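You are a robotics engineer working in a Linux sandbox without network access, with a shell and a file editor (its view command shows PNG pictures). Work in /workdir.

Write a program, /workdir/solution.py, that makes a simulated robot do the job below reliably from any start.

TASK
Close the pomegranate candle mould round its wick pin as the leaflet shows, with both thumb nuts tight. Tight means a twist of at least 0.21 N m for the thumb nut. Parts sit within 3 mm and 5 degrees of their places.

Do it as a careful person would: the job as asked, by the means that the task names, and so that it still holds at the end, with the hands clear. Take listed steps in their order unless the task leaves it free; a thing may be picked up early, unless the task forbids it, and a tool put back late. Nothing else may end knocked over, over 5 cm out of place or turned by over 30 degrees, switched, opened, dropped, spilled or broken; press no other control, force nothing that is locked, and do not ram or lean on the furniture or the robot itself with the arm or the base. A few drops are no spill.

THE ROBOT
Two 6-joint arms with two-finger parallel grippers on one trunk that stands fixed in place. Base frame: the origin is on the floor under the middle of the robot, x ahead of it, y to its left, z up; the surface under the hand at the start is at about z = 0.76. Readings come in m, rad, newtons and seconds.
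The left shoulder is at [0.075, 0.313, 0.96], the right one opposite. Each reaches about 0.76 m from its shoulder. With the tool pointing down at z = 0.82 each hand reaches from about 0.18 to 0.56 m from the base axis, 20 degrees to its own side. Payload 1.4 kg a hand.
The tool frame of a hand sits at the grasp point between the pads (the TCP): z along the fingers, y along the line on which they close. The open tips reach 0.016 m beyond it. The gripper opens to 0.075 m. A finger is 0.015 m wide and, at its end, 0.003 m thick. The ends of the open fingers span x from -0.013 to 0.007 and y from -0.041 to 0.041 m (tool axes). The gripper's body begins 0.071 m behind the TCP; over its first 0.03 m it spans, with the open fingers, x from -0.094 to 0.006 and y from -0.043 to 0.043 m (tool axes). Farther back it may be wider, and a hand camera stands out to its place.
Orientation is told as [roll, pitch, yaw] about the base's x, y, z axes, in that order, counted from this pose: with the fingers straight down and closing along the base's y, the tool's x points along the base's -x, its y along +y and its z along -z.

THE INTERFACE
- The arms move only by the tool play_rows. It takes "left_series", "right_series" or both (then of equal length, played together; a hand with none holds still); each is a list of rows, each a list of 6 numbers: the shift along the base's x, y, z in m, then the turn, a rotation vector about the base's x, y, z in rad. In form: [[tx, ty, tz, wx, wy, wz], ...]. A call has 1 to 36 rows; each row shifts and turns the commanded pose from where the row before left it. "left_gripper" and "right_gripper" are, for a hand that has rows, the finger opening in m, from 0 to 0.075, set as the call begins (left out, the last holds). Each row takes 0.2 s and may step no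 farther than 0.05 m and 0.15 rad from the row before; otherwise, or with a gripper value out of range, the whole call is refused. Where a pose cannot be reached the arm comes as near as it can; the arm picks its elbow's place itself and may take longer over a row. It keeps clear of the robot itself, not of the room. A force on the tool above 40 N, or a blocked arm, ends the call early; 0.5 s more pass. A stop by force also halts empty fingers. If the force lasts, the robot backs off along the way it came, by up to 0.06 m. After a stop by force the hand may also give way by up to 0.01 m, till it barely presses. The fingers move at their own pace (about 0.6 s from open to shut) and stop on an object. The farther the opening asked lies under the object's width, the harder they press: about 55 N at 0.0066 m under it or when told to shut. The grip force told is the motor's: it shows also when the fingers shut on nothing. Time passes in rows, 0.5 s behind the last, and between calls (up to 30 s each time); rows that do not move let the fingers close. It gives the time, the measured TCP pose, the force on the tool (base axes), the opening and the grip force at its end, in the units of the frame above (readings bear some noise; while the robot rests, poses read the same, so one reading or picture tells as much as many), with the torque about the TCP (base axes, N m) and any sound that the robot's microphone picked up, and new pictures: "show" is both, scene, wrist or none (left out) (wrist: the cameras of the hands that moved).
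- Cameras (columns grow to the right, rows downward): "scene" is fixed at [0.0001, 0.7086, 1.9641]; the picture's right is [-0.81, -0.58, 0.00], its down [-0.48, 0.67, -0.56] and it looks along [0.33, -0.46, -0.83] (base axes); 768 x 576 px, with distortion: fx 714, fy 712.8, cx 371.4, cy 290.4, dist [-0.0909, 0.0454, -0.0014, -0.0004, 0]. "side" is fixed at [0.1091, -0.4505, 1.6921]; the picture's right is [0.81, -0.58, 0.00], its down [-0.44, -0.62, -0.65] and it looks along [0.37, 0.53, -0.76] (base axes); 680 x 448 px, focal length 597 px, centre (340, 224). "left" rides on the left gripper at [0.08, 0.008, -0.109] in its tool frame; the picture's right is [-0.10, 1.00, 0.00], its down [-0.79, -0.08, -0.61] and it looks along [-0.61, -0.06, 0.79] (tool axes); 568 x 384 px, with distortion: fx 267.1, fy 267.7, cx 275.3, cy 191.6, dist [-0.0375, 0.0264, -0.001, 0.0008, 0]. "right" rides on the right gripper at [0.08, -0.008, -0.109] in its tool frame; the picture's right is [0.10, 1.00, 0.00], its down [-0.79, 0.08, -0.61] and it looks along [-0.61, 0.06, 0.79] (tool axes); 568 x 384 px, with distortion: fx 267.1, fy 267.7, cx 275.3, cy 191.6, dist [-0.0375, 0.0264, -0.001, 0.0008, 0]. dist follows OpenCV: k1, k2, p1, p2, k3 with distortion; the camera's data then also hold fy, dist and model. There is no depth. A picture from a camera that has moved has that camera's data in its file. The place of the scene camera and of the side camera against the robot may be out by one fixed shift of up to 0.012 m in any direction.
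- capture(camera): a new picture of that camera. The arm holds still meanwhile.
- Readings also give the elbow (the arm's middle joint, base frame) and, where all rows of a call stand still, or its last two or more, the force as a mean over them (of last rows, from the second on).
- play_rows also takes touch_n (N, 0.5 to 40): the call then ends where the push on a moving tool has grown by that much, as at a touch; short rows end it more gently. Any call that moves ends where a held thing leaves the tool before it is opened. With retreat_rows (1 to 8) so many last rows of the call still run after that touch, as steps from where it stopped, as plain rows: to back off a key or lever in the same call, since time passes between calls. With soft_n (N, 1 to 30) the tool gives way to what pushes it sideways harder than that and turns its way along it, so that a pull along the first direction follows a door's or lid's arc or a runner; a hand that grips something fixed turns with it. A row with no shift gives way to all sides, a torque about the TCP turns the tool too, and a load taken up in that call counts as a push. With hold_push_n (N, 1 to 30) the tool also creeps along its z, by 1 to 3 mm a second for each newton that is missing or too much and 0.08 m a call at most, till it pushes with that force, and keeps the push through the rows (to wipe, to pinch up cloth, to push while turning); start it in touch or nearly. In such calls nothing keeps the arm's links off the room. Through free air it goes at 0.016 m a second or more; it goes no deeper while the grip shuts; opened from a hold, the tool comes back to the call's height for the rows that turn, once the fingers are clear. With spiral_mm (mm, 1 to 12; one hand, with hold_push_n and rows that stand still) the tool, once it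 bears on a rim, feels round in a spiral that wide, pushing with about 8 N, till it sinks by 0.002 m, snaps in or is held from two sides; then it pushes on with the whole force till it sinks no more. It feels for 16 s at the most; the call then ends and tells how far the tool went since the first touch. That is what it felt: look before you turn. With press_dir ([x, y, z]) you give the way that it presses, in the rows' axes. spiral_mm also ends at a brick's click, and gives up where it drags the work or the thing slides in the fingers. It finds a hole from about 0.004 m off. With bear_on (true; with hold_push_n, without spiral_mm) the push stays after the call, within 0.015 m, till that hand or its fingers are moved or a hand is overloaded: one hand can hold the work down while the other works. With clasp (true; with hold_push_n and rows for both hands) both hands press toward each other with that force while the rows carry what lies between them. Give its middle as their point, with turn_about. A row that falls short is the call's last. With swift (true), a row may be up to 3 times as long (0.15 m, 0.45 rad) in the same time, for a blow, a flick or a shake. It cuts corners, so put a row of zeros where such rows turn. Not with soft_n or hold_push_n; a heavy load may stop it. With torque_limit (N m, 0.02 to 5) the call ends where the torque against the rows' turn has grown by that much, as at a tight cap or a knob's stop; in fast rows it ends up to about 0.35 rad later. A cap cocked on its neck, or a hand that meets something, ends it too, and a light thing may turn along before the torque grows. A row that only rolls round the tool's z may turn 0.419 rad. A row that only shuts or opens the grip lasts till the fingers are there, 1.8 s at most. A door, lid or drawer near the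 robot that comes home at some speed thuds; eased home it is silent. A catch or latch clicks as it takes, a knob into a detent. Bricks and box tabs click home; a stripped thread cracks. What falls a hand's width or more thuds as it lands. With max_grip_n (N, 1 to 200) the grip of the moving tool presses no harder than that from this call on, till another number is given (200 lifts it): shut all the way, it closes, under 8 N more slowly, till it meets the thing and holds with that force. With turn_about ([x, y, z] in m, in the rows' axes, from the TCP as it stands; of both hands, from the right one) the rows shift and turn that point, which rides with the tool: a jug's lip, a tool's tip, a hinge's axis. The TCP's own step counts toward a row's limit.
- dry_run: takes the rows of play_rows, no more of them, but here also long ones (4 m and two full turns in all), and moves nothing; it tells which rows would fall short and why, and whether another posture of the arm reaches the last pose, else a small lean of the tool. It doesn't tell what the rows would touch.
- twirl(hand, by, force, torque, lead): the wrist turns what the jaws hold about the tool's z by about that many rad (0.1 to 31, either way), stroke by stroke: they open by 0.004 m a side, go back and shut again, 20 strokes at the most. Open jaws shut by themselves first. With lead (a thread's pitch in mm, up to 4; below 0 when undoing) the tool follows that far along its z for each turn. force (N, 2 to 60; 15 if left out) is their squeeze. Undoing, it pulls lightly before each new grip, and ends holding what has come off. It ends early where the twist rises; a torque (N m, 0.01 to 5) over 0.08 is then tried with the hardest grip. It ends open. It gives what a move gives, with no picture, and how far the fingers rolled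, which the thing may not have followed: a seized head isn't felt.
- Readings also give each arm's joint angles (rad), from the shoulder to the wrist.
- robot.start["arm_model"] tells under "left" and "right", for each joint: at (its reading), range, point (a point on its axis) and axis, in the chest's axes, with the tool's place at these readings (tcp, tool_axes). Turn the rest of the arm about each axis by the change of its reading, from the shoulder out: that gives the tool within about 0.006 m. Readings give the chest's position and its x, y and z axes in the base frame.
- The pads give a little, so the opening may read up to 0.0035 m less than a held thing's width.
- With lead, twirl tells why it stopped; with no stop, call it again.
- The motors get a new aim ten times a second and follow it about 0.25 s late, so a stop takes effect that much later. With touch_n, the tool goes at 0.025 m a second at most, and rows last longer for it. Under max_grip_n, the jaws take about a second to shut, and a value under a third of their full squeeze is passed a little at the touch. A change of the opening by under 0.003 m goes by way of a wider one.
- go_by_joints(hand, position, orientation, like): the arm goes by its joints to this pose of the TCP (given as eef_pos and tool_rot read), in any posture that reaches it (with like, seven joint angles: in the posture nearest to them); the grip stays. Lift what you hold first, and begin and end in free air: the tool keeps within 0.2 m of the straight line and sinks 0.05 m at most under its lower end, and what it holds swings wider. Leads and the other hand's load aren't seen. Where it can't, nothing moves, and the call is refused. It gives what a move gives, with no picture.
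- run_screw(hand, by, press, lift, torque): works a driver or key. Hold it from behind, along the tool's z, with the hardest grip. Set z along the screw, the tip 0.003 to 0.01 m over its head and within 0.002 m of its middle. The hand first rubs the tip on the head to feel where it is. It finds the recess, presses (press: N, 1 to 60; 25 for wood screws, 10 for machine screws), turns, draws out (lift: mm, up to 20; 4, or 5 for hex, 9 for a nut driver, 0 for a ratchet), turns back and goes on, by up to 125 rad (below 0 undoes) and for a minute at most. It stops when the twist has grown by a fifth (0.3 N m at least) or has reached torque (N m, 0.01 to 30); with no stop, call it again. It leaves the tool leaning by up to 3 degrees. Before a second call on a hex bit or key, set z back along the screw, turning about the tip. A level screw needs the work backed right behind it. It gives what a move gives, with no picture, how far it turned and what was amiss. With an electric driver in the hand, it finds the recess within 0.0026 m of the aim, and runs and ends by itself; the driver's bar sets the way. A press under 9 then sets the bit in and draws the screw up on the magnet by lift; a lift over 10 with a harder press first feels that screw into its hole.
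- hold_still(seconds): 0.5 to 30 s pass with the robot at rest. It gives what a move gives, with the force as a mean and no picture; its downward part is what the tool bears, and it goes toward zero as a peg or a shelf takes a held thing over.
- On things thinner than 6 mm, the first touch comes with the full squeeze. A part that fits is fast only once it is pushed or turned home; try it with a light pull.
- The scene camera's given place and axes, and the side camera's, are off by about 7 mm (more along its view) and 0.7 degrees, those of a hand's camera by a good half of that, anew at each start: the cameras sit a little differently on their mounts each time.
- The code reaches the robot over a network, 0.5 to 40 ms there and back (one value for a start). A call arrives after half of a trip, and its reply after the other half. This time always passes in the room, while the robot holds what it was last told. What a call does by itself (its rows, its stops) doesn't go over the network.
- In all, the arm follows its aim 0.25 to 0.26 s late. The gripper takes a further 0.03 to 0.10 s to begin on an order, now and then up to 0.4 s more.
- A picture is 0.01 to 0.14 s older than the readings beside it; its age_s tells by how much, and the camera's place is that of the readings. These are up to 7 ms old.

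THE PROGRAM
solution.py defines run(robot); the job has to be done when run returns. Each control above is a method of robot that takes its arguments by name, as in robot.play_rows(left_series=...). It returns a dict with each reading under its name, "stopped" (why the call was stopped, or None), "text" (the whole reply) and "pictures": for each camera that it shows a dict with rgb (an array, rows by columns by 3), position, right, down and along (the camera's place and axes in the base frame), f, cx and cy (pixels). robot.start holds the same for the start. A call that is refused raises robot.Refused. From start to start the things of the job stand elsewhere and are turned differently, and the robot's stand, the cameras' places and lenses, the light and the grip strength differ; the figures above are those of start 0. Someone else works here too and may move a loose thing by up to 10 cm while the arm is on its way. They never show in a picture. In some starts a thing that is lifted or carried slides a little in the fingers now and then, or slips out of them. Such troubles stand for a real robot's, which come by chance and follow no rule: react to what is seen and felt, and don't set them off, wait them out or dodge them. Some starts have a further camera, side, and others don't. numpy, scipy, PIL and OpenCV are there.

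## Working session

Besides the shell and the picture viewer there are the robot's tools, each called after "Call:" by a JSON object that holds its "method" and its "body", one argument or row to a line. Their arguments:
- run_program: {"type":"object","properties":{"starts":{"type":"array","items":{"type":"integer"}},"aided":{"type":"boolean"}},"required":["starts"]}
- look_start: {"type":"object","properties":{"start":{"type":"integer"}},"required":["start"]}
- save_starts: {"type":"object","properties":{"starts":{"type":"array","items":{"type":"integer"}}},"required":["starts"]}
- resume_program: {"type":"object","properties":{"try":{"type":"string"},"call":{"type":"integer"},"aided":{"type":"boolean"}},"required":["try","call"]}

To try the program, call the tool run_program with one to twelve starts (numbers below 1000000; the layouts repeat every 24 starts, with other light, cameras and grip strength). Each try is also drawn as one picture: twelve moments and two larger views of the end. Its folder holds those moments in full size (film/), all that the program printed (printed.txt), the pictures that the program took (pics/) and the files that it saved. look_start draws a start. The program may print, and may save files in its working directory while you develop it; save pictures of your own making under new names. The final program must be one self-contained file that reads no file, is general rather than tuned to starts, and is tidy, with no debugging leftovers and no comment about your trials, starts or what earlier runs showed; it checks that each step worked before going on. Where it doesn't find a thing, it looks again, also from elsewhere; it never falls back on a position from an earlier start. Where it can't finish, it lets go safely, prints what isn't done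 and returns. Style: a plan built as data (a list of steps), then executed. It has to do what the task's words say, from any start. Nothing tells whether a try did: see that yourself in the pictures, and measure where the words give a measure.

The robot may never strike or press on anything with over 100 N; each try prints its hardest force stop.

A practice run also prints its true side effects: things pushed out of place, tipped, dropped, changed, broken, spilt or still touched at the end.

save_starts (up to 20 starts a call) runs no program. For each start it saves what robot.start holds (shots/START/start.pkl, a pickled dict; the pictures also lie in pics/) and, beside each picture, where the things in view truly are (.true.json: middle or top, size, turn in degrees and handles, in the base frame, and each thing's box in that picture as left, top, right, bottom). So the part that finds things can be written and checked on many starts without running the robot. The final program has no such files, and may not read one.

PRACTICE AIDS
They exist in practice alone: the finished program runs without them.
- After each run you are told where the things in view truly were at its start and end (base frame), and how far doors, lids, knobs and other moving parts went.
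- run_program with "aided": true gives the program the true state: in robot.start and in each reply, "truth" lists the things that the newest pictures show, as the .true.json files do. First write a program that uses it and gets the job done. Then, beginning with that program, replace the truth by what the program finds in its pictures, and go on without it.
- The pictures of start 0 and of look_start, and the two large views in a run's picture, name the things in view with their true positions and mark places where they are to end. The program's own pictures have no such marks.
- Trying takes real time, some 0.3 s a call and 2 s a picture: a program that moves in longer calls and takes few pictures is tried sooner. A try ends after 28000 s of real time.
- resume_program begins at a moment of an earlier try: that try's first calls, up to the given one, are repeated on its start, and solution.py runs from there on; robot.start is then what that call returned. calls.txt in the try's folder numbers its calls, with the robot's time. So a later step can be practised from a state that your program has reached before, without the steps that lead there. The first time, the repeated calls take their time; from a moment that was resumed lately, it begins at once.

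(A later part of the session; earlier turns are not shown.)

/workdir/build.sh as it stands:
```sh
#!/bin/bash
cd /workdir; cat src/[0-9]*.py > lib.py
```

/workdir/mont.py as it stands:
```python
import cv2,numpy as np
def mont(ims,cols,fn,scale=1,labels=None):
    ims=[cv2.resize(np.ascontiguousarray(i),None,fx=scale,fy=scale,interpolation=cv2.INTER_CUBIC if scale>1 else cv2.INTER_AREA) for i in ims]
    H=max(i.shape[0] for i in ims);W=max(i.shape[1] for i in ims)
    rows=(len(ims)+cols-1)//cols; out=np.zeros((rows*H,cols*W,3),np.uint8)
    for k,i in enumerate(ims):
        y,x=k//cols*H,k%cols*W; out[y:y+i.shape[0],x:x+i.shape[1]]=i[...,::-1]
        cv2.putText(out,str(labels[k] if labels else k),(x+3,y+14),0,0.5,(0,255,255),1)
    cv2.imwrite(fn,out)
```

```bash
cd /workdir; cat src/60_scene*
```

```text
# ---------------------------------------------------------------- finding the parts

WORK_AREA = np.array([(0.15, -0.6), (0.74, 0.6)])
MIDDLE_SPOTS = [(0.45, 0.0), (0.45, 0.14), (0.45, -0.14), (0.58, 0.0), (0.33, 0.0)]
SURVEY_SPOTS = [(0.53, 0.27), (0.56, -0.27), (0.63, -0.08), (0.63, -0.42), (0.63, 0.15), (0.63, 0.4), (0.4, -0.35), (0.4, 0.35),
                (0.45, -0.1), (0.45, 0.1), (0.3, -0.1), (0.3, 0.15)]
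PLATE_VIEWS = [(0.22, 0, 0.15), (0.2, -0.9, 0.1), (0.2, 0.9, 0.1), (0.22, 0.4, 0.45), (0.18, -0.4, 0)]  # distance, swing, pitch
SIGHT = np.array([-0.4, 0, 0.917])  # from the camera to the middle of what the hand leaves free, in the tool's axes
PUSHED = spread((4, 4, 0), (0, 0, 3))
IN_HOLDER, PIN_DEPTH, PIN_PLAY = shift(z=4 * MM), 10 * MM, spread(0.4, (3, 3, 1))
PIN_LEANS = np.mgrid[-26:27, -26:27].reshape(2, -1).T * 0.25 * DEG
PIN_SHOWS = 0.32
PATCH_AREAS = {"pink": 0.122 * 0.058, "yellow": 0.028 ** 2}


def in_work_area(point):
    return (WORK_AREA[0] < point[:2]).all() and (point[:2] < WORK_AREA[1]).all()


class Scene:
    """The arms and the parts, and the looking that keeps track of them."""

    def __init__(self, robot):
        self.arms = self.left, self.right = Arm(robot, "left"), Arm(robot, "right")
        self.things = [Thing(shape) for shape in (PLATE, LOWER, UPPER, HOLDER, PIN, NUT, NUT)]
        self.plate, self.lower, self.upper, self.holder, self.pin, *self.nuts = self.things
        self.belief, self.searches = Belief(), Counter()
        for arm in self.arms:
            self.belief.reset(arm, ARM_SPREAD)

    def park(self, *arms):
        for arm in arms or self.arms:
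            out_of_the_way = hand_pose((0.28, 0.42 * np.sign(arm.shoulder[1]), 1.0), 0, 0)
            if norm(arm.fingers()[:3, 3] - out_of_the_way[:3, 3]) > 0.05:
                arm.travel(out_of_the_way)

    def make_room_for(self, arm):
        self.park(*(other for other in self.arms if other is not arm))

    def arm_for(self, point):
        """The free arm on that side, or near the middle the one that is there already."""
        return min(self.arms, key=lambda arm: (bool(arm.load), norm(arm.shoulder - point) + 0.4 * norm(arm.fingers()[:3, 3] - point)))

    def aim_camera(self, arm, point, distance, swing=0.0, pitch=0.1):
        """Turns the hand's camera on the point, from as near to the swing and the pitch as the arm can."""
        options, costs = [], []
        for share in (1, 0.6, 0.2):
            for more in np.arange(0, 0.8, 0.1):
                T = hand_pose((0, 0, 0), arm.bearing(point) + swing * share, pitch + more)
                options.append(arm.raised(shift(*(point - apply(T, CAMERA_AT + distance * SIGHT))) @ T))
                costs.append(3 * more - 3 * share)
        self.make_room_for(arm)
        arm.travel(options[np.argmin(arm.strain(np.array(options)) + costs)])

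    def look(self, arm):
        view = arm.look()
        self.belief.forget_posture(arm)
        if arm.load:
            self.measure_load(arm, view)
        return view

    def measure_load(self, arm, view):
        """Sees how the load sits in the fingers, which let it slide along their pads but hardly across them."""
        lever = adjoint(arm.as_grasped)
        prior = lever.T @ stiffness((2, 0.5, 2), (0.7, 2, 0.7)) @ lever
        def fit_from(start):
            return view.fit(arm.load.shape, inv(arm.lens) @ start, prior, 8)
        def merit(fit):
            return (fit.match - 0.35) * fit.seen
        fit = fit_from(arm.as_grasped)
        if fit.match < max(arm.load_match - 0.15, GOOD_MATCH):
            starts = [shift(x * MM, 0, z * MM) @ turn(y=y * DEG) @ arm.in_hand for x in (0, -4, 4) for z in (0, 4, 8, 12) for y in (0, -5, 5)]
            other = fit_from(arm.lens @ max(map(fit_from, starts), key=merit).pose)
            if other.match > max(fit.match + 0.1, GOOD_MATCH) and merit(other) > merit(fit):
                fit, arm.as_grasped = other, arm.lens @ other.pose
        if fit.match > GOOD_MATCH:
            arm.in_hand, arm.load_match = arm.lens @ fit.pose, fit.match
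        arm.load.place = arm.fingers() @ arm.in_hand

    def screened(self, thing):
        """The thing's shape, with the other things as what may hide it."""
        screens = []
        for other in self.things:
            if other.base is thing or other is not thing and other.pose is not None and thing.pose is not None:
                T = other.place if other.base is thing else inv(thing.pose) @ other.pose
                screens += [(T, ends) for ends in other.shape.boxes if norm(T[:3, 3]) < 0.2]
        return replace(thing.shape, screens=screens)

    def track(self, arm, view, thing):
        """Corrects the belief by this view of the thing, if it shows about where it is expected."""
        if thing.pose is None:
            return False
        shape = self.screened(thing)
        T, _, cov = self.belief.expect(arm, thing)
        prior = inv(4 * cov + np.diag(spread(1, 0.7) ** 2))
        fits = [view.fit(shape, start, prior, 6) for start in (T, view.slide(shape, T)[1])]
        fits = [view.fit(shape, fit.pose, prior / 4, 2) for fit in fits if fit.match]
        for fit in sorted(fits, key=lambda fit: -fit.match * fit.seen ** 0.2):
            if thing.base is None and fit.match > SURE_MATCH and fit.seen > 0.25 and self.belief.surprise(arm, thing, fit) > 6:
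                self.belief.loosen(thing, PUSHED)
            if fit.match > GOOD_MATCH and fit.seen > 0.1 and self.belief.surprise(arm, thing, fit) < 7:
                self.belief.correct(arm, thing, fit)
                return True
        return False

    def observe(self, arm, *things):
        """Takes a picture, and gives those of the things that it shows in their places."""
        view = self.look(arm)
        return [thing for thing in things if self.track(arm, view, thing)]

    def confirm(self, thing, needed=2):
        """Whether so many views from different sides show the thing in its place; if not, it counts as lost."""
        point = apply(thing.pose, thing.shape.hull).mean(0)
        bases = self.mould() if thing.base else []
        arm, views = self.arm_for(point), 0
        for swing in (0.6, -0.6, 0, 1.1, -1.1):
            self.aim_camera(arm, point, 0.17, swing)
            views += thing in self.observe(arm, *(base for base in bases if base is not thing), thing)
            if views == needed:
                return True
        thing.lose(point)
        return False

    def pin_stands(self, base, place):
        """Whether views from four sides show the pin standing at this place on the base; they also tell how it leans."""
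        point = apply(base.pose @ place, (0, 0, 0.06))
        arm, scores = self.arm_for(point), []
        for swing in (1.1, 0.4, -0.4, -1.1):
            self.aim_camera(arm, point, 0.17, swing)
            view = self.look(arm)
            if any([self.track(arm, view, part) for part in (self.mould() if base is self.plate else [base])]):
                scores.append(view.standing_pin(self.belief.expect(arm, base)[0] @ place, PIN_LEANS))
        if len(scores) < 3:
            base.lose(point)
            raise Setback(f"the {base.name} isn't where it was")
        score = np.mean(scores, 0)
        x, y = PIN_LEANS[score.argmax()]
        self.belief.put(self.pin, place @ turn(x=-y, y=x), PIN_PLAY, base)
        if score.max() < PIN_SHOWS:
            self.pin.lose(point)
        return self.pin.place is not None

    def mould(self):
        """What shows of the mould: the plate, and the topmost half on it."""
        return [self.plate] + [half for half in (self.lower, self.upper) if half.base is self.plate][-1:]

    def adopt(self, arm, view, thing, fit):
        """Takes the fit for the thing's new place."""
        T = view.camera @ fit.pose
        if thing is self.plate:
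            self.belief.put(thing, shift(z=TABLE - T[2, 3]) @ upright(T), spread((30, 30, 0.5), (0.05, 0.05, 10)))
        elif tilt(T) < 15 * DEG:
            self.belief.put(thing, upright(T), spread(20, (3, 3, 1 if thing.shape is NUT else 10)))
        else:
            self.belief.put(thing, T, spread(20, (10, 10, 1)))
        self.belief.correct(arm, thing, fit)

    def spot_plate(self, arm, view):
        """Looks for the plate all over the view: any red spot may be one of its wax drops."""
        places = [view.on_level(pixel, TABLE + PLATE_TOP * MM) for pixel in view.drops[view.free(view.drops)]]
        guesses = [shift(*place) @ spin @ shift(*-drop) for place in places if in_work_area(place) and view.distance(place) < 0.42
                   for drop in PLATE.drops[[0, -1]] for spin in spins(60)]
        fit = view.search(self.screened(self.plate), guesses, 12)
        if fit.match < SURE_MATCH or fit.seen < 0.5:
            return False
        if self.plate.pose is not None and self.belief.surprise(arm, self.plate, fit) < 10:
            self.belief.correct(arm, self.plate, fit)
        else:
            self.adopt(arm, view, self.plate, fit)
        return True

    def find_plate(self, arm):
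        for swing in (0, 0.6, -0.6):
            for spot in MIDDLE_SPOTS:
                self.aim_camera(arm, np.r_[spot, TABLE], 0.26, swing)
                if self.spot_plate(arm, self.look(arm)):
                    return
        raise Setback("the clamp plate is nowhere to be seen")

    def measure_hand(self, arm):
        """Finds the fingers in the hand's camera, if need be before another background."""
        for spot in SURVEY_SPOTS:
            if arm.find_fingers():
                return
            self.aim_camera(arm, np.r_[spot[0] - 0.1, abs(spot[1]) * np.sign(arm.shoulder[1]), TABLE], 0.3)
        raise Setback(f"the {arm.side} camera doesn't show the fingers clearly")

    def calibrate(self, arm):
        """Learns the arm's errors from views of the plate, which lies level on the table."""
        self.find_plate(arm)
        views = 0
        for distance, swing, pitch in PLATE_VIEWS:
            self.aim_camera(arm, apply(self.plate.pose, (0, 0, 0.03)), distance, swing * np.sign(arm.shoulder[1]), pitch)
            view = self.look(arm)
            views += self.spot_plate(arm, view) if not views else self.track(arm, view, self.plate) or self.spot_plate(arm, view)
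        if views < 4:
            raise Setback(f"the {arm.side} camera doesn't show the plate clearly")

    def strange_patches(self, view, colour):
        """Patches of the colour in the work area that no known thing accounts for."""
        known = [apply(inv(view.camera) @ thing.pose, thing.shape.hull) for thing in self.things
                 if thing.pose is not None and thing.shape.colour == colour]
        view.known = view.outline([hull for hull in known if hull[:, 2].min() > 0.02], 5)
        return [place for place in view.patches(colour, PATCH_AREAS[colour]) if in_work_area(place)]

    def beside_plate(self, place):
        return norm(place - self.plate.pose[:3, 3]) < 0.14

    def recognise(self, view, place, colour):
        """For each shape of that colour and each way that it may lie: its best fit to the patch, on the table or on the mould."""
        sight = view.camera[:3, 3] - place
        levels = (5, 25, 50, 82) if self.beside_plate(place) else (5,)
        spots = [shift(*place + sight * (level - 5) * MM / sight[2] - (0, 0, 13 * MM)) for level in levels]
        return {(shape, lie): view.search(shape, [spot @ rest for spot in spots for rest in shape.rests(lie, int(0.5 / shape.hull[:, 0].max() / 2))])
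                for shape in (LOWER, UPPER, HOLDER, NUT) if shape.colour == colour for lie in shape.lies}

    def inspect(self, place, colour):
        """Close looks at a patch, till it is plain what it is; where that is a missing thing, it is found."""
        arm, votes = self.arm_for(place), Counter()
        for swing, enough in ((0, 0.72), (0.7, 0.62), (-0.7, 0.5)):
            self.aim_camera(arm, place, 0.2 if colour == "pink" else 0.17, swing)
            view = self.look(arm)
            if self.beside_plate(place):
                for part in self.mould():
                    self.track(arm, view, part)
            near = [other for other in self.strange_patches(view, colour) if norm(other - place) < 0.07]
            if not near:
                return
            fits = self.recognise(view, min(near, key=lambda other: norm(other - place)), colour)
            votes.update({kind: fit.match for kind, fit in fits.items()})
            kind = max(votes, key=votes.get)
            if fits[kind].match > enough:
                for thing in [thing for thing in self.things if thing.shape is kind[0] and thing.place is None][:1]:
                    self.adopt(arm, view, thing, fits[kind])
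                return

    def survey(self, thing, distance):
        """Views of the table with the arms that took them, beginning where the thing last was; each survey looks from another side."""
        swing = (0, 0.7, -0.7)[self.searches[thing] % 3]
        self.searches[thing] += 1
        last = thing.last_at
        for spot in SURVEY_SPOTS if last is None else [last[:2]] + sorted(SURVEY_SPOTS, key=lambda spot: norm(spot - last[:2])):
            point = np.r_[spot, TABLE]
            arm = self.arm_for(point)
            self.aim_camera(arm, point, distance, swing)
            yield arm, self.look(arm)

    def find_by_colour(self, thing):
        """Looks for the thing, and on the way finds the other missing things that it sees."""
        inspected = []
        for _, view in self.survey(thing, 0.3):
            for colour in PATCH_AREAS:
                missing = [other for other in self.things if other.shape.colour == colour and other.place is None]
                places = [place for place in self.strange_patches(view, colour) if view.distance(place) < 0.42] if missing else []
                matches = [max(fit.match for fit in self.recognise(view, place, colour).values()) for place in places]
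                for match, place in sorted(zip(matches, places), key=lambda item: -item[0]):
                    fresh = all(norm(place - other) > 0.02 for other in inspected)
                    if fresh and match > GOOD_MATCH and any(other.place is None for other in missing):
                        inspected.append(place)
                        self.inspect(place, colour)
            if thing.place is not None:
                return

    def find_pin(self):
        """The pin stands in its holder at first; once lost, it may stand there or in the mould, or lie on the table."""
        pin, last = self.pin, self.pin.last_at
        if last is None:
            self.belief.put(pin, IN_HOLDER, PIN_PLAY, self.holder)
            return
        for base, place in [(self.holder, IN_HOLDER)] + [(self.plate, self.pin_seat())] * (self.lower.base is self.plate):
            if norm((base.pose @ place)[:2, 3] - last[:2]) < 0.12 and self.pin_stands(base, place):
                return
        pin.lose(last)
        for arm, view in self.survey(pin, 0.22):
            score, rod = max(view.rods(int(PIN_LENGTH)), key=lambda item: item[0])
            fit = view.search(PIN, [rod @ PIN.rests(PIN.lies[0], 180)[0]])
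            if score > 0.15 and fit.match > GOOD_MATCH:
                self.belief.put(pin, view.camera @ fit.pose, spread(6, (3, 3, 1)))
                if self.confirm(pin):
                    return
        pin.lose(last)

    def pin_seat(self):
        return self.lower.place @ shift(z=CAVITY_FLOOR * MM - PIN_DEPTH)

    def find(self, *things):
        """Looks for those of the things, and of what they stand on, whose place isn't known."""
        for thing in things:
            if thing.base:
                self.find(thing.base)
            elif thing.place is None and thing is self.plate:
                self.find_plate(self.arm_for(thing.last_at))
            elif thing.place is None and thing is self.pin:
                self.find(self.plate, self.holder)
                self.find_pin()
            elif thing.place is None:
                self.find(self.plate)
                self.find_by_colour(thing)
            if thing.pose is None:
                raise Setback(f"the {thing.name} is nowhere to be seen")
```

```bash
cd /workdir; cat src/70_handling*
```

```text
# ---------------------------------------------------------------- handling the parts

REST_SPOTS = [(0.27, -0.06), (0.28, -0.2)]  # bare table between the robot and the work
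BODY_FRONT, BODY_TOP = 0.18, 0.87  # of the robot's own base, with room to spare
LIFT = ((0, 0), (0.06, 0))  # moves that must be possible from a place: a rise and a turn each
REGRASP, MOST_RESTS, MOST_USES = 3.0, 3, 2
# Ways to come at a thing: the hand's slant, the spare opening and a cost. A slanted hand reaches farther, but only serves to fetch a thing nearer.
WAYS_IN = [(0, 17, 0), (0, 9, 1)] + [(side * slant, 17, 2 * REGRASP + 10 * slant) for slant in (0.12, 0.24, 0.32, 0.38, 0.43) for side in (1, -1)]
SEEK = np.array([(0, 0), (2, 0), (-2, 0), (0, 2), (0, -2), (3.5, 0), (-3.5, 0), (2, 2), (-2, 2), (2, -2), (-2, -2)]) * MM


def slanted(grasp, slant):
    """The grasp with one finger ahead of the other, its tips still to both sides of the thing."""
    return grasp @ shift(z=12 * MM) @ turn(x=slant) @ shift(z=-12 * MM)


class Handler(Scene):
    """Chooses grasps, picks things up and sets them down."""

    def __init__(self, robot):
        super().__init__(robot)
        self.failed_picks = []

    def crowding(self, thing, hands, opening, floor):
        """What it costs that the hand comes near the floor or other things; infinite where it would run into them."""
        points, sizes = hand_body(opening)
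        aheads, heights = (hands[:, axis, :3] @ points.T + hands[:, axis, 3:] - sizes for axis in (0, 2))
        low = (np.where(sizes > 0, TABLE + 7 * MM, floor[:, None] + 1 * MM) - heights).max(1)
        gaps = np.where(low < 3 * MM, np.maximum(aheads - BODY_FRONT, heights - BODY_TOP).min(1).clip(0), 0.0)
        for other in self.things:
            if other is not thing and other.pose is not None:
                local = inv(other.pose) @ hands
                near = (norm(local[:, :3, 3], axis=1) < 0.27) & (gaps > 1 * MM)
                body = points @ local[near, :3, :3].swapaxes(1, 2) + local[near, None, :3, 3]
                for ends in other.shape.boxes:
                    gaps[near] = np.minimum(gaps[near], (norm(body - np.clip(body, *ends), axis=2) - sizes).min(1))
        return np.where(gaps > 1 * MM, 3 * np.exp(-gaps / (3 * MM)) + np.maximum(low, 0) / MM, np.inf)

    def costs(self, thing, places, grasps, moves, spare=12 * MM, slack=0.0):
        """For each arm, place and grasp: how awkward it is to hold the thing there and make the moves."""
        hands = places[:, None] @ grasps
        floor = np.broadcast_to((places[:, 2, :3] @ thing.shape.hull.T + places[:, 2, 3:]).min(1)[:, None] - slack, hands.shape[:2])
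        down, cost = hands[..., 2, 2] < -0.4, np.full((2, *hands.shape[:2]), np.inf)
        cost[:, down] = 2 * (1 + hands[down, 2, 2]) + self.crowding(thing, hands[down], thing.shape.width + spare, floor[down])
        for arm, table in zip(self.arms, cost):
            for rise, spin in moves:
                place, grasp = np.nonzero(np.isfinite(table))
                if len(place):
                    table[place, grasp] += arm.strain(shift(z=rise) @ places[place] @ turn(z=spin) @ grasps[grasp]) / len(moves)
        return cost

    def least_costs(self, thing, place, moves):
        """For each arm and grasp: the cost with the thing at the place, or turned so that it comes to the same."""
        return self.costs(thing, place @ thing.shape.twins, thing.shape.grasps, moves).min(1)

    def load_costs(self, arm, places, moves):
        """The costs of the places for the load as the arm holds it."""
        return self.costs(arm.load, places, inv(arm.in_hand)[None], moves, slack=4 * MM)[self.arms.index(arm), :, 0]

    def rests(self, thing):
        """Poses on the table in which the thing can be put aside."""
        others = [other.pose[:2, 3] for other in self.things if other is not thing and other.pose is not None]
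        spot = max(REST_SPOTS, key=lambda spot: min([0.15] + [norm(spot - other) for other in others]))
        return shift(*spot, TABLE) @ np.vstack([thing.shape.rests(lie, 30) for lie in thing.shape.lies + thing.shape.tips])

    def detours(self, thing, direct):
        """What it costs to go on from each rest, and what each arm and grasp cost when rests may be used."""
        table = np.array([self.least_costs(thing, rest, LIFT) for rest in self.rests(thing)])
        to_go = direct
        for _ in range(MOST_RESTS):
            onward = (table + to_go).min((1, 2)) + REGRASP
            to_go = np.minimum(direct, (table + onward[:, None, None]).min(0))
        return onward, to_go

    def choose_grasp(self, thing, direct):
        """The arm, the grasp, the slant and the opening that begin the easiest way to the goal."""
        shape, places = thing.shape, thing.pose @ thing.shape.twins
        picks = np.array([self.costs(thing, places, slanted(shape.grasps, slant), LIFT, spare * MM) + cost for slant, spare, cost in WAYS_IN])
        picks += 20 * norm(shape.grasps[:, :2, 3], axis=1)
        hands = places[:, None] @ shape.grasps
        for failed in self.failed_picks:
            gaps = gap_between(failed, hands)
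            picks += 2 * REGRASP * np.exp(-(norm(gaps[..., :3], axis=2) / 0.03) ** 2 - (norm(gaps[..., 3:], axis=2) / 0.5) ** 2)
        total = picks + direct[:, None]
        if total.min() > picks.min() + REGRASP + 1:
            total = picks + self.detours(thing, direct)[1][:, None]
        if np.isinf(total.min()):
            thing.lose(thing.pose[:3, 3])
            raise Setback(f"no grasp brings the {thing.name} to its place")
        way, arm, twin, grasp = np.unravel_index(total.argmin(), total.shape)
        slant, spare, _ = WAYS_IN[way]
        return self.arms[arm], shape.twins[twin] @ shape.grasps[grasp], slant, shape.width + spare * MM

    def close_in(self, arm, hand, watched, opening, heights):
        """Brings the open hand down in stages, with a look before each; hand gives its pose so high over the goal."""
        self.make_room_for(arm)
        self.belief.loosen(watched[0], spread(2, (0, 0, 1)) if watched[0] is self.plate else spread(2, 1))
        arm.travel(hand(heights[0]), opening=opening)
        misses = 0
        for height in heights[1:]:
            misses = 0 if self.observe(arm, *watched) else misses + 1
            if misses > (height < 0.01 and len(watched) > 1):
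                watched[0].lose(hand(0)[:3, 3])
                raise Setback(f"the {watched[0].name} isn't where it was")
            if not arm.lower(hand(height), trim=True, pace=0.008):
                raise Setback("the hand met something on its way down")

    def pick(self, thing, arm, grasp, slant, opening):
        """Closes in on the thing, grips it and lifts it."""
        def hand(height):
            return shift(z=height) @ thing.pose @ slanted(grasp, slant)
        self.failed_picks.append(hand(0))
        self.close_in(arm, hand, [thing.base, thing] if thing.base else [thing], opening, (0.065, 0.04, 0.02, 0.007))
        flat = thing is self.pin and thing.base is None
        arm.line(hand(-0.005 if flat else 0), trim=True, pace=0.004)
        arm.grip(0)
        if not arm.holds(thing.shape):
            thing.lose(thing.pose[:3, 3])
            raise Setback(f"the fingers missed the {thing.name}")
        self.failed_picks.pop()
        x, _, z = (0, 0, 0) if flat else (inv(arm.fingers()) @ hand(0))[:3, 3]
        arm.load, arm.load_match, arm.uses, start = thing, SURE_MATCH, MOST_USES if slant else 0, hand(0)
        arm.in_hand = arm.as_grasped = shift(x, 0, z) @ inv(slanted(grasp, slant))
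        thing.base, thing.place = None, arm.fingers() @ arm.in_hand
        arm.line(shift(z=0.025) @ start, pace=0.005)
        arm.rise(pace=0.012)
        self.look(arm)

    def release(self, arm, place=None, doubt=None):
        """Eases off, opens the fingers and draws them up. The load is now at that place on the plate, or else to be looked for."""
        arm.follow([arm.joints])
        thing, arm.load = arm.load, None
        if place is None:
            thing.lose(arm.fingers()[:3, 3])
        else:
            self.belief.put(thing, place, doubt, self.plate)
        arm.grip(thing.shape.width + 12 * MM)
        arm.rise(pace=0.012)

    def put_aside(self, arm, onward=0.0):
        """Sets the load down on the table, in the rest that is easiest now and from there on; if none suits, just as it hangs."""
        thing = arm.load
        places = self.rests(thing)[:, None] @ thing.shape.twins
        costs = self.load_costs(arm, places.reshape(-1, 4, 4), LIFT).reshape(places.shape[:2]) + np.minimum(onward, 100).reshape(-1, 1)
        hand = places[np.unravel_index(costs.argmin(), costs.shape)] @ inv(arm.in_hand)
        if np.isinf(costs.min()):
            hand = hand_pose(hand[:3, 3], arm.bearing(hand[:3, 3]), 0.1)
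            lowest = np.vstack([apply(arm.in_hand, thing.shape.hull), FINGER])
            hand = shift(z=TABLE - apply(hand, lowest)[:, 2].min()) @ hand
        self.make_room_for(arm)
        arm.travel(shift(z=0.04) @ hand)
        for height in np.arange(0.024, -0.012, -0.005):
            if not arm.lower(shift(z=height) @ hand, pace=0.005):
                break
        self.release(arm)

    def holder_of(self, thing):
        return next((arm for arm in self.arms if arm.load is thing), None)

    def lies_at(self, thing, seat, height):
        """Whether the thing, looked for if need be, is already at the seat or up to so high over it; it then counts as part of the mould."""
        self.find(self.plate, thing)
        if thing.base is self.holder or self.holder_of(thing):
            return False
        place = inv(self.plate.pose) @ thing.pose
        gaps = np.array([step_between(seat @ twin, place) for twin in thing.shape.twins])
        there = (abs(gaps - (0, 0, height / 2, 0, 0, 0)) < spread((8, 8, 4 + height / 2 / MM), 8)).all(1).any()
        if there and thing.base is None:
            self.belief.put(thing, place, spread(2, 2), self.plate)
        return there

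    def fetch(self, thing, seat, moves):
        """Ends with the thing in a hand that can bring it to the seat on the plate; gives that arm and the seat as it suits it."""
        for _ in range(2 * MOST_RESTS):
            self.find(self.plate, thing)
            goal = self.plate.pose @ seat
            direct = self.least_costs(thing, goal, moves)
            if not self.holder_of(thing):
                self.pick(thing, *self.choose_grasp(thing, direct))
            arm = self.holder_of(thing)
            costs = self.load_costs(arm, goal @ thing.shape.twins, moves)
            arm.uses += 1
            if np.isfinite(costs.min()) and arm.uses <= MOST_USES:
                return arm, seat @ thing.shape.twins[costs.argmin()]
            self.put_aside(arm, self.detours(thing, direct)[0])
        raise Setback(f"no grasp brings the {thing.name} to its place")

    def holding_at(self, arm, seat, height, aside=(0, 0)):
        """The hand's pose that has its load so high over the seat."""
        return shift(*aside, height) @ self.plate.pose @ seat @ inv(arm.in_hand)

    def height_over(self, arm, seat):
        return arm.fingers()[2, 3] - self.holding_at(arm, seat, 0)[2, 3]

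    def hover(self, arm, seat, entry):
        """Brings the load over the seat, with a look at the mould past it on the way."""
        self.make_room_for(arm)
        over = arm.raised(self.holding_at(arm, seat, 0))
        for beside in sorted((over @ shift(y=side) for side in (0.06, -0.06)), key=arm.strain):
            arm.travel(arm.fingers(np.clip(arm.solve(beside)[0], *arm.limits)))
            if self.observe(arm, *self.mould()):
                break
        else:
            self.plate.lose(self.plate.pose[:3, 3])
            raise Setback("the mould isn't where it was")
        arm.travel(self.holding_at(arm, seat, entry + 0.035))
        arm.line(self.holding_at(arm, seat, entry + 0.018), trim=True, pace=0.006)

    def touch_down(self, arm, seat, entry, aside, depth):
        """A last look, then down on the seat's entry, and on so much deeper if nothing is in the way."""
        self.observe(arm, *self.mould())
        aside = rot((0, 0, heading(arm.fingers()[:3, 1]) - np.pi / 2))[:2, :2] @ aside
        for height in (0.009, 0.003):
            arm.line(self.holding_at(arm, seat, entry + height, aside), trim=True, pace=0.003)
        arm.line(self.holding_at(arm, seat, entry - depth, aside), pace=0.002)
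        return aside

    def insert(self, arm, seat, entry):
        """Finds the way into the seat, which begins so high over it, and lowers the load all the way."""
        self.hover(arm, seat, entry)
        for offset in SEEK:
            self.touch_down(arm, seat, entry, offset, 0.009)
            if self.height_over(arm, seat) < entry - 0.004:
                for depth in (0.002, 0.005, 0.009):
                    arm.line(self.holding_at(arm, seat, -depth), pace=0.006)
                    if self.height_over(arm, seat) < max(depth / 2, 0.0015):
                        return
            arm.line(self.holding_at(arm, seat, entry + 0.022), pace=0.008)
        raise Setback(f"the {arm.load.name} doesn't go into its place")

    def get_clear(self):
        """Lifts the hands above the parts; one without a load opens first."""
        for arm in self.arms:
            if arm.lacks(arm.fingers()) > 0.01:
                if not arm.load:
                    arm.grip(arm.opening + 12 * MM)
                arm.rise(pace=0.012)

    def withdraw(self):
        for arm in self.arms:
            try:
                if arm.load:
                    self.put_aside(arm)
            finally:
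                if arm.load:
                    self.release(arm)
        self.park()
```

```bash
cd /workdir; cat src/80_job*; cat devfoot.py xdrop.py p6.py
```

```text
# ---------------------------------------------------------------- the job

Step = namedtuple("Step", "what action details", defaults=[()])
TRIES = 6
LOWER_SEAT, UPPER_SEAT = shift(z=PLATE_TOP * MM), shift(z=(PLATE_TOP + LOWER_TOP) * MM)
NUT_SEATS = [shift(x * MM, 0, (PLATE_TOP + LOWER_TOP + UPPER_TOP) * MM) for x in (STUD_X, -STUD_X)]
MOST_OFF, MOST_TILT = np.array([5, 5, 3.5]) * MM, 4.0 * DEG  # as the cameras tell them; a part that is on its studs has no such play
ON_STUDS, LET_GO = spread(0.5, (0.3, 0.3, 0.7)), spread((0.5, 0.5, 2.5), 1.5)
SNUG, ENOUGH, TIGHT = 0.2, 0.3, 0.38  # N m; the task asks for 0.21
LEAD, FIRST_TURN = 1.25 * MM, 1.2
MOST_LEAN, PAST_UPRIGHT, PAD_GAP = 3.7 * DEG, 1.2 * DEG, 6.5 * MM
PIN_TOP_GRASPS = grasps([(0, 0, 78)], LEANS, 8, [yaw + side for side in (0, np.pi) for yaw in (0, 0.3, -0.3)]) @ shift(x=2 * MM)


def entry_over(seat):
    """How high over its seat a part meets the studs."""
    return STUD_TOP * MM - seat[2, 3]


class Job(Handler):
    """The leaflet's steps. Each checks its own result, and raises a setback if that isn't right."""

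    def check(self, thing, seat):
        """Two views have to show the thing at its seat."""
        if not self.confirm(thing):
            raise Setback(f"the {thing.name} isn't where it was put")
        if (abs(thing.place[:3, 3] - seat[:3, 3]) > MOST_OFF).any() or tilt(thing.place) > MOST_TILT:
            raise Setback(f"the {thing.name} isn't all the way in its place")
        self.belief.put(thing, seat, ON_STUDS, self.plate)

    def seat_half(self, half, seat):
        entry = entry_over(seat)
        if not self.lies_at(half, seat, 0):
            arm, turned = self.fetch(half, seat, ((0, 0), (entry + 0.03, 0)))
            self.insert(arm, turned, entry)
            self.release(arm, turned, LET_GO)
        self.check(half, seat)

    def set_pin(self):
        seat = self.pin_seat()
        if not self.lies_at(self.pin, seat, 0):
            arm, turned = self.fetch(self.pin, seat, ((0, 0), (PIN_DEPTH + 0.04, 0)))
            self.insert(arm, turned, PIN_DEPTH)
            self.release(arm, seat, PIN_PLAY)
        self.right_pin()

    def right_pin(self):
        """The pin is loose in its hole. While it leans too far, a pad eases it a little past upright, against the hole's other side."""
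        def hand(height, stage=0):
            return shift(z=height) @ self.plate.pose @ stages[stage] @ PIN_TOP_GRASPS[grasp]
        self.find(self.plate)
        beyond, back = 3 * MM, None
        for _ in range(6):
            if not self.pin_stands(self.plate, self.pin_seat()):
                raise Setback("the wick pin isn't in the mould")
            if tilt(self.pin.place) < MOST_LEAN:
                return
            lean = self.pin.place[:2, 2]
            if back is not None:
                beyond = np.clip(beyond + 0.04 * (PAST_UPRIGHT - lean @ back), 1 * MM, 6 * MM)
            back = -unit(lean)
            along = shift(*self.pin_seat()[:3, 3]) @ turn(z=heading(lean) - np.pi / 2)
            stages = np.array([along @ shift(y=y) for y in (norm(lean) * 0.075, -beyond - PAD_GAP, -beyond)])
            costs = self.costs(self.pin, self.plate.pose @ stages, PIN_TOP_GRASPS, LIFT, 2 * PAD_GAP).sum(1)
            costs += 8 * abs(PIN_TOP_GRASPS[:, 0, 1])
            index, grasp = np.unravel_index(costs.argmin(), costs.shape)
            arm = self.arms[index]
            self.close_in(arm, hand, self.mould(), PIN.width + 2 * PAD_GAP, (0.045, 0.025, 0.007))
            arm.line(hand(0), trim=True, pace=0.004)
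            arm.line(hand(0, 1), trim=True, pace=0.001)
            arm.line(hand(0, 2), pace=0.003)
            arm.rise(pace=0.012)
        raise Setback("the wick pin keeps leaning")

    def nut_for(self, seat):
        """The nut that is on this stud, or else a loose one, the one in hand first."""
        def rank(nut):
            studs = [stud for stud in NUT_SEATS if self.lies_at(nut, stud, entry_over(stud))]
            return (0 if studs[0] is seat else 3) if studs else 1 if self.holder_of(nut) else 2
        return min(self.nuts, key=rank)

    def start_nut(self, seat):
        """Sets a nut on the stud and starts its thread. A nut that may have caught is never lifted: the mould would come along."""
        nut, entry = self.nut_for(seat), entry_over(seat)
        if self.lies_at(nut, seat, entry):
            return
        arm, seat = self.fetch(nut, seat, ((entry, 0), (entry + 0.03, 0), (entry, -FIRST_TURN / 2), (entry, -FIRST_TURN)))
        self.hover(arm, seat, entry)
        for offset in SEEK:
            aside, caught = self.touch_down(arm, seat, entry, offset, 0.005), True
            try:
                caught = self.catches_thread(arm, seat, aside)
            finally:
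                if caught and arm.load:
                    self.release(arm, shift(z=entry) @ seat, LET_GO)
            if caught:
                return
            arm.line(self.holding_at(arm, seat, entry + 0.02), pace=0.005)
        raise Setback("the thumb nut doesn't catch its thread")

    def catches_thread(self, arm, seat, aside):
        """Turns the nut on its stud, pressing lightly; if it doesn't hold then, turns it back."""
        turned, entry = [seat @ turn(z=-angle) for angle in np.linspace(0, FIRST_TURN, 9)], entry_over(seat)
        arm.line(*(self.holding_at(arm, step, entry - 0.005, aside) for step in turned), torque_limit=SNUG)
        if self.resists_pull(arm):
            return True
        arm.line(*(self.holding_at(arm, step, entry + 0.003, aside) for step in turned[::-1]))
        return False

    @staticmethod
    def resists_pull(arm):
        """Eases off the push, then pulls a little: a nut that has caught its thread holds the hand back."""
        pressed, heights, held = arm.fingers(arm.aim), [], False
        for rise in (0.008, 0.012, 0.016):
            arm.line(shift(z=rise) @ pressed, pace=0.002)
            arm.play([STILL] * 3)
            heights.append(arm.fingers()[2, 3])
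            held = heights[-1] - heights[0] < 0.6 * (rise - 0.008)
            if held:
                break
        arm.line(shift(z=0.005) @ pressed, pace=0.003)
        return held

    def choose_stroke(self, nut, seat):
        """The arm that can turn the nut farthest in one go, and its poses on the plate during that stroke."""
        costs = self.costs(nut, self.plate.pose @ seat @ NUT.twins, NUT.grasps, ((0, 0), (0.04, 0)))
        costs[costs > CRAMPED / 2] = np.inf
        for length in (15, 13, 11, 9, 7, 5):
            total = sum(np.roll(costs, back, 1) for back in range(length))
            if np.isfinite(total.min()):
                arm, first, grasp = np.unravel_index(total.argmin(), total.shape)
                return self.arms[arm], seat @ NUT.twins[first - np.arange(length)] @ NUT.grasps[grasp]
        raise Setback("neither hand can turn the thumb nut")

    def tighten(self, seat):
        """Runs the nut down stroke by stroke till it is snug, and then gives it the full twist."""
        def hands(over):
            return shift(z=height + over) @ self.plate.pose @ stroke
        self.start_nut(seat)
        nut = self.nut_for(seat)
        arm, stroke = self.choose_stroke(nut, seat)
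        angle = norm(step_between(stroke[0], stroke[1])[3:]) * (len(stroke) - 1)
        height, opening = max(nut.place[2, 3] - seat[2, 3], 0), NUT.width + 10 * MM
        self.close_in(arm, lambda over: hands(over)[0], [*self.mould(), nut], opening, (0.04, 0.02, 0.008))
        snug, tight = height < 1.5 * MM, False
        for _ in range(int(8 * 2 * np.pi / angle)):
            arm.line(hands(0)[0], trim=True)
            if snug:
                snug, tight = False, self.twist(arm, nut, hands(0))
            else:
                self.grip_nut(arm, nut)
                snug = not arm.line(*hands(0)[1:], torque_limit=SNUG, swing=0.14)
                height = max(height - LEAD * angle / (2 * np.pi), 0)
            arm.grip(opening)
            if tight:
                break
            here = np.argmin([norm(gap_between(arm.fingers(), hand)[3:]) for hand in hands(0)])
            arm.line(*hands(0)[here::-1], swing=0.14)
        arm.rise(pace=0.012)
        self.belief.put(nut, seat, spread((0.5, 0.5, 4), 1.5), self.plate)
        self.check(nut, seat)
        if not tight:
            raise Setback("the thumb nut doesn't get tight")

    @staticmethod
    def grip_nut(arm, nut):
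        arm.grip(0)
        if not arm.holds(NUT):
            nut.lose(arm.fingers()[:3, 3])
            raise Setback("the fingers missed the thumb nut")

    def twist(self, arm, nut, hands):
        """Turns in short steps, and tells whether the torque, beyond what the empty hand shows, became enough."""
        arm.line(hands[1])
        free, most = arm.felt("torque"), 0.0
        self.grip_nut(arm, nut)
        for step in [nudged(a, share * step_between(a, b)) for a, b in zip(hands[1:5], hands[2:]) for share in (1 / 3, 2 / 3, 1)]:
            arm.line(step)
            most = max(most, arm.felt("torque") - free)
            if most > TIGHT:
                break
        return most > ENOUGH


def make_plan(job):
    first, second = zip(NUT_SEATS)
    return [
        Step("measure the left hand", job.measure_hand, (job.left,)),
        Step("measure the right hand", job.measure_hand, (job.right,)),
        Step("get the left arm's bearings", job.calibrate, (job.left,)),
        Step("get the right arm's bearings", job.calibrate, (job.right,)),
        Step("find the parts", job.find, (job.lower, job.pin, job.upper, *job.nuts)),
        Step("put the lower half over the studs", job.seat_half, (job.lower, LOWER_SEAT)),
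        Step("stand the wick pin in the lower half", job.set_pin),
        Step("close the mould with the upper half", job.seat_half, (job.upper, UPPER_SEAT)),
        Step("start the first thumb nut", job.start_nut, first),
        Step("start the second thumb nut", job.start_nut, second),
        Step("tighten the first thumb nut", job.tighten, first),
        Step("tighten the second thumb nut", job.tighten, second),
        Step("make sure that the first thumb nut is still tight", job.tighten, first),
        Step("leave the wick pin upright", job.right_pin),
    ]


def carry_out(job, step):
    for _ in range(TRIES):
        try:
            job.get_clear()
            step.action(*step.details)
            return True
        except Setback as why:
            print(f"To {step.what}: {why}.")
    return False


def run(robot):
    job = Job(robot)
    plan = make_plan(job)
    while plan and carry_out(job, plan[0]):
        plan.pop(0)
    carry_out(job, Step("take the hands away", job.withdraw))
    print("Not done: " + "; ".join(step.what for step in plan) + "." if plan else "The mould is closed and both thumb nuts are tight.")


# ---- dev instrumentation
import pickle, time, traceback, sys, builtins
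np.set_printoptions(precision=1, suppress=True, linewidth=200)
U6 = spread(1, 1)
LOG = open('log.txt', 'w'); N = [0, 0]; T0 = time.time(); ROB = [None]; ITEMS = []; TRUTH = [[]]; TT = [0, 0]
def log(*a): builtins.print(f'[{N[0]}]', *a, file=LOG, flush=True)
def print(*a): builtins.print(*a); log('##', *a)
class Counted:
    def __init__(s, r): s.r = r; s.start = r.start; s.Refused = r.Refused; s.last = r.start
    def __reduce__(s): return (int, ())
    def __getattr__(s, k):
        f = getattr(s.r, k)
        def g(**a):
            N[0] += 1; t = time.time(); r = f(**a); s.last = r; TRUTH[0] = r.get('truth') or (TRUTH[0] if not r.get('pictures') else []); TT[1 if r.get('pictures') else 0] += time.time() - t; N[1] += bool(r.get('pictures'))
            if r.get('stopped'): log('   STOP', r['stopped'][:140])
            for l in r.get('text', '').split('\n'):
                if any(w in l.lower() for w in ('sound', 'heard', 'short', 'thud', 'crack', 'click')): log('   TEXT', l[:200])
            return r
        return g
def overlay(v, items, s=2):
    im = cv2.resize(v.rgb, None, fx=s, fy=s, interpolation=cv2.INTER_CUBIC)
    for sh, T in items:
        P, u, n = v.lay(sh, T)
        for q in u[v.shown(sh, T, P)]: cv2.circle(im, tuple(((q + .5) * s).astype(int)), 1, (0, 255, 0), -1)
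    return im[::-1, ::-1]
LASTV = [None]
def flush_view():
    if LASTV[0]:
        v, n = LASTV[0]; cv2.imwrite(f'o{n:03d}.jpg', overlay(v, ITEMS)[..., ::-1], [1, 80])
    ITEMS.clear()
def wrap(cls, name, before=None, after=None):
    f = getattr(cls, name); static = isinstance(next(c.__dict__[name] for c in cls.__mro__ if name in c.__dict__), staticmethod)
    def g(*a, **k):
        x = before(*a, **k) if before else None
        r = f(*a, **k)
        if after: after(r, x, *a, **k)
        return r
    setattr(cls, name, staticmethod(g) if static else g)
TN = {'clamp plate': 'mould clamp plate', 'pin holder': 'wick pin'}
def terr(thing):
    tr = [t for t in TRUTH[0] if t['name'] == TN.get(thing.name, thing.name)]
    if not tr or thing.pose is None: return ''
    c = apply(thing.pose, (0, 0, {PLATE: .0425, HOLDER: .0465}.get(thing.shape, thing.shape.hull[:, 2].max() / 2)))
    t = min(tr, key=lambda t: norm(c - t['centre']))
    return f"err{(c - t['centre']) / MM} tilt {tilt(thing.pose) / DEG:.1f}/{t.get('tilt')}"
def a_look(v, x, arm):
    flush_view(); LASTV[0] = (v, N[0]); log(' look', arm.side[0], arm.fingers()[:3, 3] / MM)
    if SAVE: pickle.dump(dict(p=ROB[0].last['pictures'][arm.side], cam=v.camera, hidden=v.hidden, truth=TRUTH[0]), open(f'v{N[0]:03d}.pkl', 'wb'))
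SAVE = True
wrap(Arm, 'look', after=a_look)
wrap(Arm, 'find_fingers', after=lambda r, x, arm: log('  fingers', r))
CORR = [None]
def b_corr(b, arm, thing, fit):
    ITEMS.append((JOB[0].screened(thing), fit.pose)); CORR[0] = 1
    return step_between(b.expect(arm, thing)[0], fit.pose) / U6, b.surprise(arm, thing, fit)
wrap(Belief, 'correct', b_corr, lambda r, x, b, arm, thing, fit: log('   ', thing.name[:9], 'm%.2f s%.2f' % (fit.match, fit.seen), x[0], 'sur%.1f' % x[1], terr(thing)))
def a_track(r, x, s, arm, view, thing):
    if not r and thing.pose is not None:
        sh = s.screened(thing); T = s.belief.expect(arm, thing)[0]; f = view.fit(sh, T, stiffness(3, 3), 6)
        log('    MISS', thing.name[:9], 'm%.2f s%.2f' % (f.match, f.seen), 'sur%.1f' % s.belief.surprise(arm, thing, f) if f.match else '')
wrap(Scene, 'track', after=a_track)
def a_load(r, x, s, arm, view):
    ITEMS.append((arm.load.shape, inv(arm.lens) @ arm.in_hand))
    log('    held m%.2f' % view.fit(arm.load.shape, inv(arm.lens) @ arm.in_hand, stiffness(.3, .3), 2).match, gap_between(arm.as_grasped, arm.in_hand) / U6, 'w%.1f' % (arm.opening / MM), terr(arm.load))
wrap(Scene, 'measure_load', after=a_load)
wrap(Scene, 'recognise', lambda *a: time.time(), lambda r, x, s, v, p, c: log('    rec', c, p[:2] / MM, ' '.join('%s%d:%.2f' % (k[0].name[:3], k[1][0], f.match) for k, f in r.items()), '%.1fs' % (time.time() - x)))
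wrap(Scene, 'spot_plate', after=lambda r, x, *a: log('    spot_plate', r))
def state(arm):
    r = arm.reply; h = arm.side
    return f"lag{gap_between(arm.fingers(arm.aim), arm.fingers()) / U6} F{np.array(r[h + '_wrist_force'])} Tz{r[h + '_torque'][2]:.2f} w{arm.opening / MM:.1f} e{arm.joints[2] / DEG:.0f}"
wrap(Arm, 'line', after=lambda r, x, arm, *t, **k: log('  line', 'z%.1f' % (arm.fingers()[2, 3] / MM), 'T' if k.get('trim') else '', state(arm)))
wrap(Arm, 'felt', after=lambda r, x, arm, w: log('  felt', w, '%.3f' % r, 'z%.1f' % (arm.fingers()[2, 3] / MM)))
wrap(Handler, 'choose_grasp', lambda *a: time.time(), lambda r, x, s, th, d: log(' grasp', th.name, r[0].side, 'lean%.0f' % (180 - tilt(r[1]) / DEG), r[1][:3, 3] / MM, r[2:], '%.1fs' % (time.time() - x)))
wrap(Handler, 'put_aside', lambda s, arm, *a: print('   put aside', arm.load.name))
wrap(Handler, 'touch_down', after=lambda r, x, s, arm, seat, entry, aside, d: log(' touch', aside / MM, (inv(s.plate.pose @ seat) @ arm.fingers() @ arm.in_hand)[:3, 3] / MM, 'entry %.0f' % (entry / MM)))
wrap(Job, 'choose_stroke', after=lambda r, x, s, n, seat: log(' stroke', r[0].side, len(r[1]), 'lean%.0f' % (180 - tilt(r[1][0]) / DEG)))
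wrap(Scene, 'confirm', after=lambda r, x, s, th, *a: log(' confirm', th.name, r, (th.place[:3, 3] / MM, 'tilt%.1f' % (tilt(th.place) / DEG)) if th.place is not None else None))
def a_stands(r, x, s, base, place):
    tr = {t['name']: t for t in TRUTH[0]}
    log(' stands', r, s.pin.pose[:2, 2] / DEG if r else '', terr(s.pin), (np.array(tr['wick pin']['centre']) - tr['lower mould half']['centre'])[:2] / MM if 'wick pin' in tr and 'lower mould half' in tr else '', 'scores', ' '.join('%.2f' % sc[np.mean(SC, 0).argmax()] for sc in SC)); SC.clear()
SC = []
wrap(View, 'standing_pin', after=lambda r, *a: SC.append(r))
wrap(Scene, 'pin_stands', after=a_stands)
wrap(Arm, 'grip', after=lambda r, x, arm, o: o == 0 and log('  grip w%.1f' % (arm.opening / MM)))
wrap(Job, 'resists_pull', after=lambda r, x, arm: log(' resists', r))
wrap(Job, 'twist', after=lambda r, x, *a: log(' twist', r))
JOB = [None]
wrap(Scene, '__init__', after=lambda r, x, s, robot: JOB.__setitem__(0, s))
_carry = carry_out
def carry_out(job, step):
    log('== STEP', step.what, '%.0fs' % (time.time() - T0))
    pickle.dump((job.arms, job.things, job.belief), open(f's{N[0]:03d}.pkl', 'wb')) if False else None
    return _carry(job, step)
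_run = run
def run(robot):
    ROB[0] = Counted(robot); TRUTH[0] = robot.start.get('truth') or []; log('wall', time.strftime('%H:%M:%S'))
    try: _run(ROB[0])
    except Exception: print(traceback.format_exc()[-1500:])
    flush_view(); print(time.strftime('%H:%M:%S'), 'calls', N[0], 'pics', N[1], 'real %.0fs (moves %.0f, pics %.0f)' % (time.time() - T0, *TT))

# ---- dev: let go of one part on the way, to practise finding it again
DROP = dict(name='wick pin', until='stand the wick pin', calls=(2, 3, 3, 3, 4))
_play = Arm.play; _D = dict(n=0, done=False, rng=None)
def play(self, rows, opening=None, **k):
    if _D['rng'] is None:
        _D['rng'] = np.random.default_rng(int(self.robot.start['pictures']['left']['rgb'].sum()) + DROP.get('seed', 0)); _D['k'] = _D['rng'].choice(DROP['calls'])
    if self.load and self.load.name == DROP['name'] and not _D['done'] and len(rows) > 4:
        _D['n'] += 1
        if _D['n'] == _D['k']:
            _D['done'] = True; n = _D['rng'].integers(2, len(rows) - 2); log('   DROP call', _D['k'], 'row', n, 'of', len(rows))
            _play(self, rows[:n], opening, **k)
            self.read(self.robot.play_rows(**{self.side + '_series': [list(rows[n]), [0] * 6, [0] * 6], self.side + '_gripper': min(self.opening + .012, .075)}))
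            self.read(self.robot.play_rows(**{self.side + '_series': [[0] * 6], self.side + '_gripper': 0}))
            self.aim = self.joints
            return _play(self, [STILL])
    return _play(self, rows, opening, **k)
Arm.play = play
_mp = make_plan
def make_plan(job):
    p = _mp(job); return p[:1 + [i for i, s in enumerate(p) if s.what.startswith(DROP['until'])][0]]
import pickle,glob,sys,time,re
from lib import *
np.set_printoptions(precision=0,suppress=True,linewidth=200)
for d in sys.argv[1:]:
  L=open(f'runs/{d}/log.txt').read(); n0=int(re.search(r'\[(\d+)\]    DROP',L)[1]); pin=None
  for f in sorted(glob.glob(f'runs/{d}/v*.pkl')):
    if int(f[-7:-4])<n0: continue
    r=pickle.load(open(f,'rb')); v=View(r['p']); v.camera=r['cam']; v.hidden=r['hidden']
    t=[t for t in r['truth'] if t['name']=='wick pin']; pin=t[0] if t else pin
    place=v.on_level(v.size*(.5,.28),TABLE); t0=time.time(); R=v.lying_pins(place); t0=time.time()-t0
    mid=lambda T:apply(T,(0,0,.0425))
    good=[(s,T) for s,T in R if pin and norm(mid(T)[:2]-pin['centre'][:2])<.03]; bad=[(s,T) for s,T in R if not pin or norm(mid(T)[:2]-pin['centre'][:2])>.03]
    print(f[5:],'inview' if t else '      ','true %.2f'%good[0][0] if good else 'true  -  ',(mid(good[0][1])-pin['centre'])/MM if good else '','false %.2f'%bad[0][0],mid(bad[0][1])/MM,'%.1fs'%t0)
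```

```bash
cd /workdir; sh build.sh; python3 p6.py 029_start1 029_start7 029_start8 2>&1 | cut -c1-150 | head -80; cat mo.py
```

```text
029_start1/v128.pkl inview true 0.13 [  19.   -3. -151.] false 0.61 [638. 338. 767.] 0.6s
029_start1/v135.pkl inview true  -    false 0.56 [640. 256. 767.] 0.6s
029_start1/v138.pkl inview true 0.47 [18.  8. -3.] false 0.67 [638. 192. 767.] 0.6s
029_start1/v141.pkl inview true 0.67 [ 4.  6. -3.] false 0.63 [636. 363. 767.] 0.6s
029_start1/v144.pkl inview true 0.77 [ 9.  7. -3.] false 0.68 [473. 103. 767.] 0.6s
029_start1/v147.pkl inview true 0.71 [ 7.  6. -3.] false 0.59 [535.  65. 767.] 0.6s
029_start1/v151.pkl inview true  -    false 0.70 [ 738. -116.  767.] 0.6s
029_start7/v145.pkl inview true 0.73 [ 8. -7. -3.] false 0.56 [477. 356. 767.] 0.6s
029_start7/v148.pkl inview true 0.64 [ 4. -8. -3.] false 0.62 [687. 107. 767.] 0.6s
029_start7/v151.pkl inview true 0.55 [-19.  -3.  -3.] false 0.64 [635.  64. 767.] 0.6s
029_start7/v154.pkl inview true 0.61 [ 8. -9. -3.] false 0.57 [687.  52. 767.] 0.6s
029_start7/v157.pkl inview true 0.36 [-13.  -9.  -3.] false 0.54 [596. 311. 767.] 0.6s
029_start7/v160.pkl inview true 0.13 [-27.  -2.  -3.] false 0.66 [565. 313. 767.] 0.6s
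029_start7/v163.pkl inview true  -    false 0.61 [906. -50. 767.] 0.6s
029_start7/v166.pkl inview true  -    false 0.79 [1001.  133.  767.] 0.7s
029_start7/v169.pkl inview true  -    false 0.79 [637.  77. 767.] 0.6s
029_start7/v172.pkl inview true  -    false 0.80 [601. 101. 767.] 0.6s
029_start7/v175.pkl inview true  -    false 0.80 [596. 100. 767.] 0.7s
029_start7/v184.pkl inview true  -    false 0.62 [818.  30. 767.] 0.6s
029_start8/v123.pkl inview true  -    false 0.51 [651. 164. 767.] 0.6s
029_start8/v130.pkl inview true 0.38 [-8. 25.  6.] false 0.56 [578. -89. 767.] 0.7s
029_start8/v133.pkl inview true 0.55 [11. -5.  6.] false 0.38 [557.  88. 767.] 0.6s
029_start8/v136.pkl inview true  -    false 0.57 [530. -76. 767.] 0.7s
029_start8/v139.pkl inview true  -    false 0.66 [ 379. -208.  767.] 0.7s
029_start8/v142.pkl inview true 0.72 [ 4. -4.  6.] false 0.72 [373. -75. 767.] 0.7s
import sys,glob,cv2
from mont import mont
run=glob.glob('runs/'+sys.argv[1]+'*')[0]; fs=sorted(glob.glob(run+'/o*.jpg'))
sel=[f for f in fs if len(sys.argv)<5 or any(k in f.split('/')[-1] for k in sys.argv[4:])]
mont([cv2.imread(f)[...,::-1] for f in sel],int(sys.argv[2]),'v/a.png',float(sys.argv[3]),[f.split('/')[-1][:-4] for f in sel])
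```

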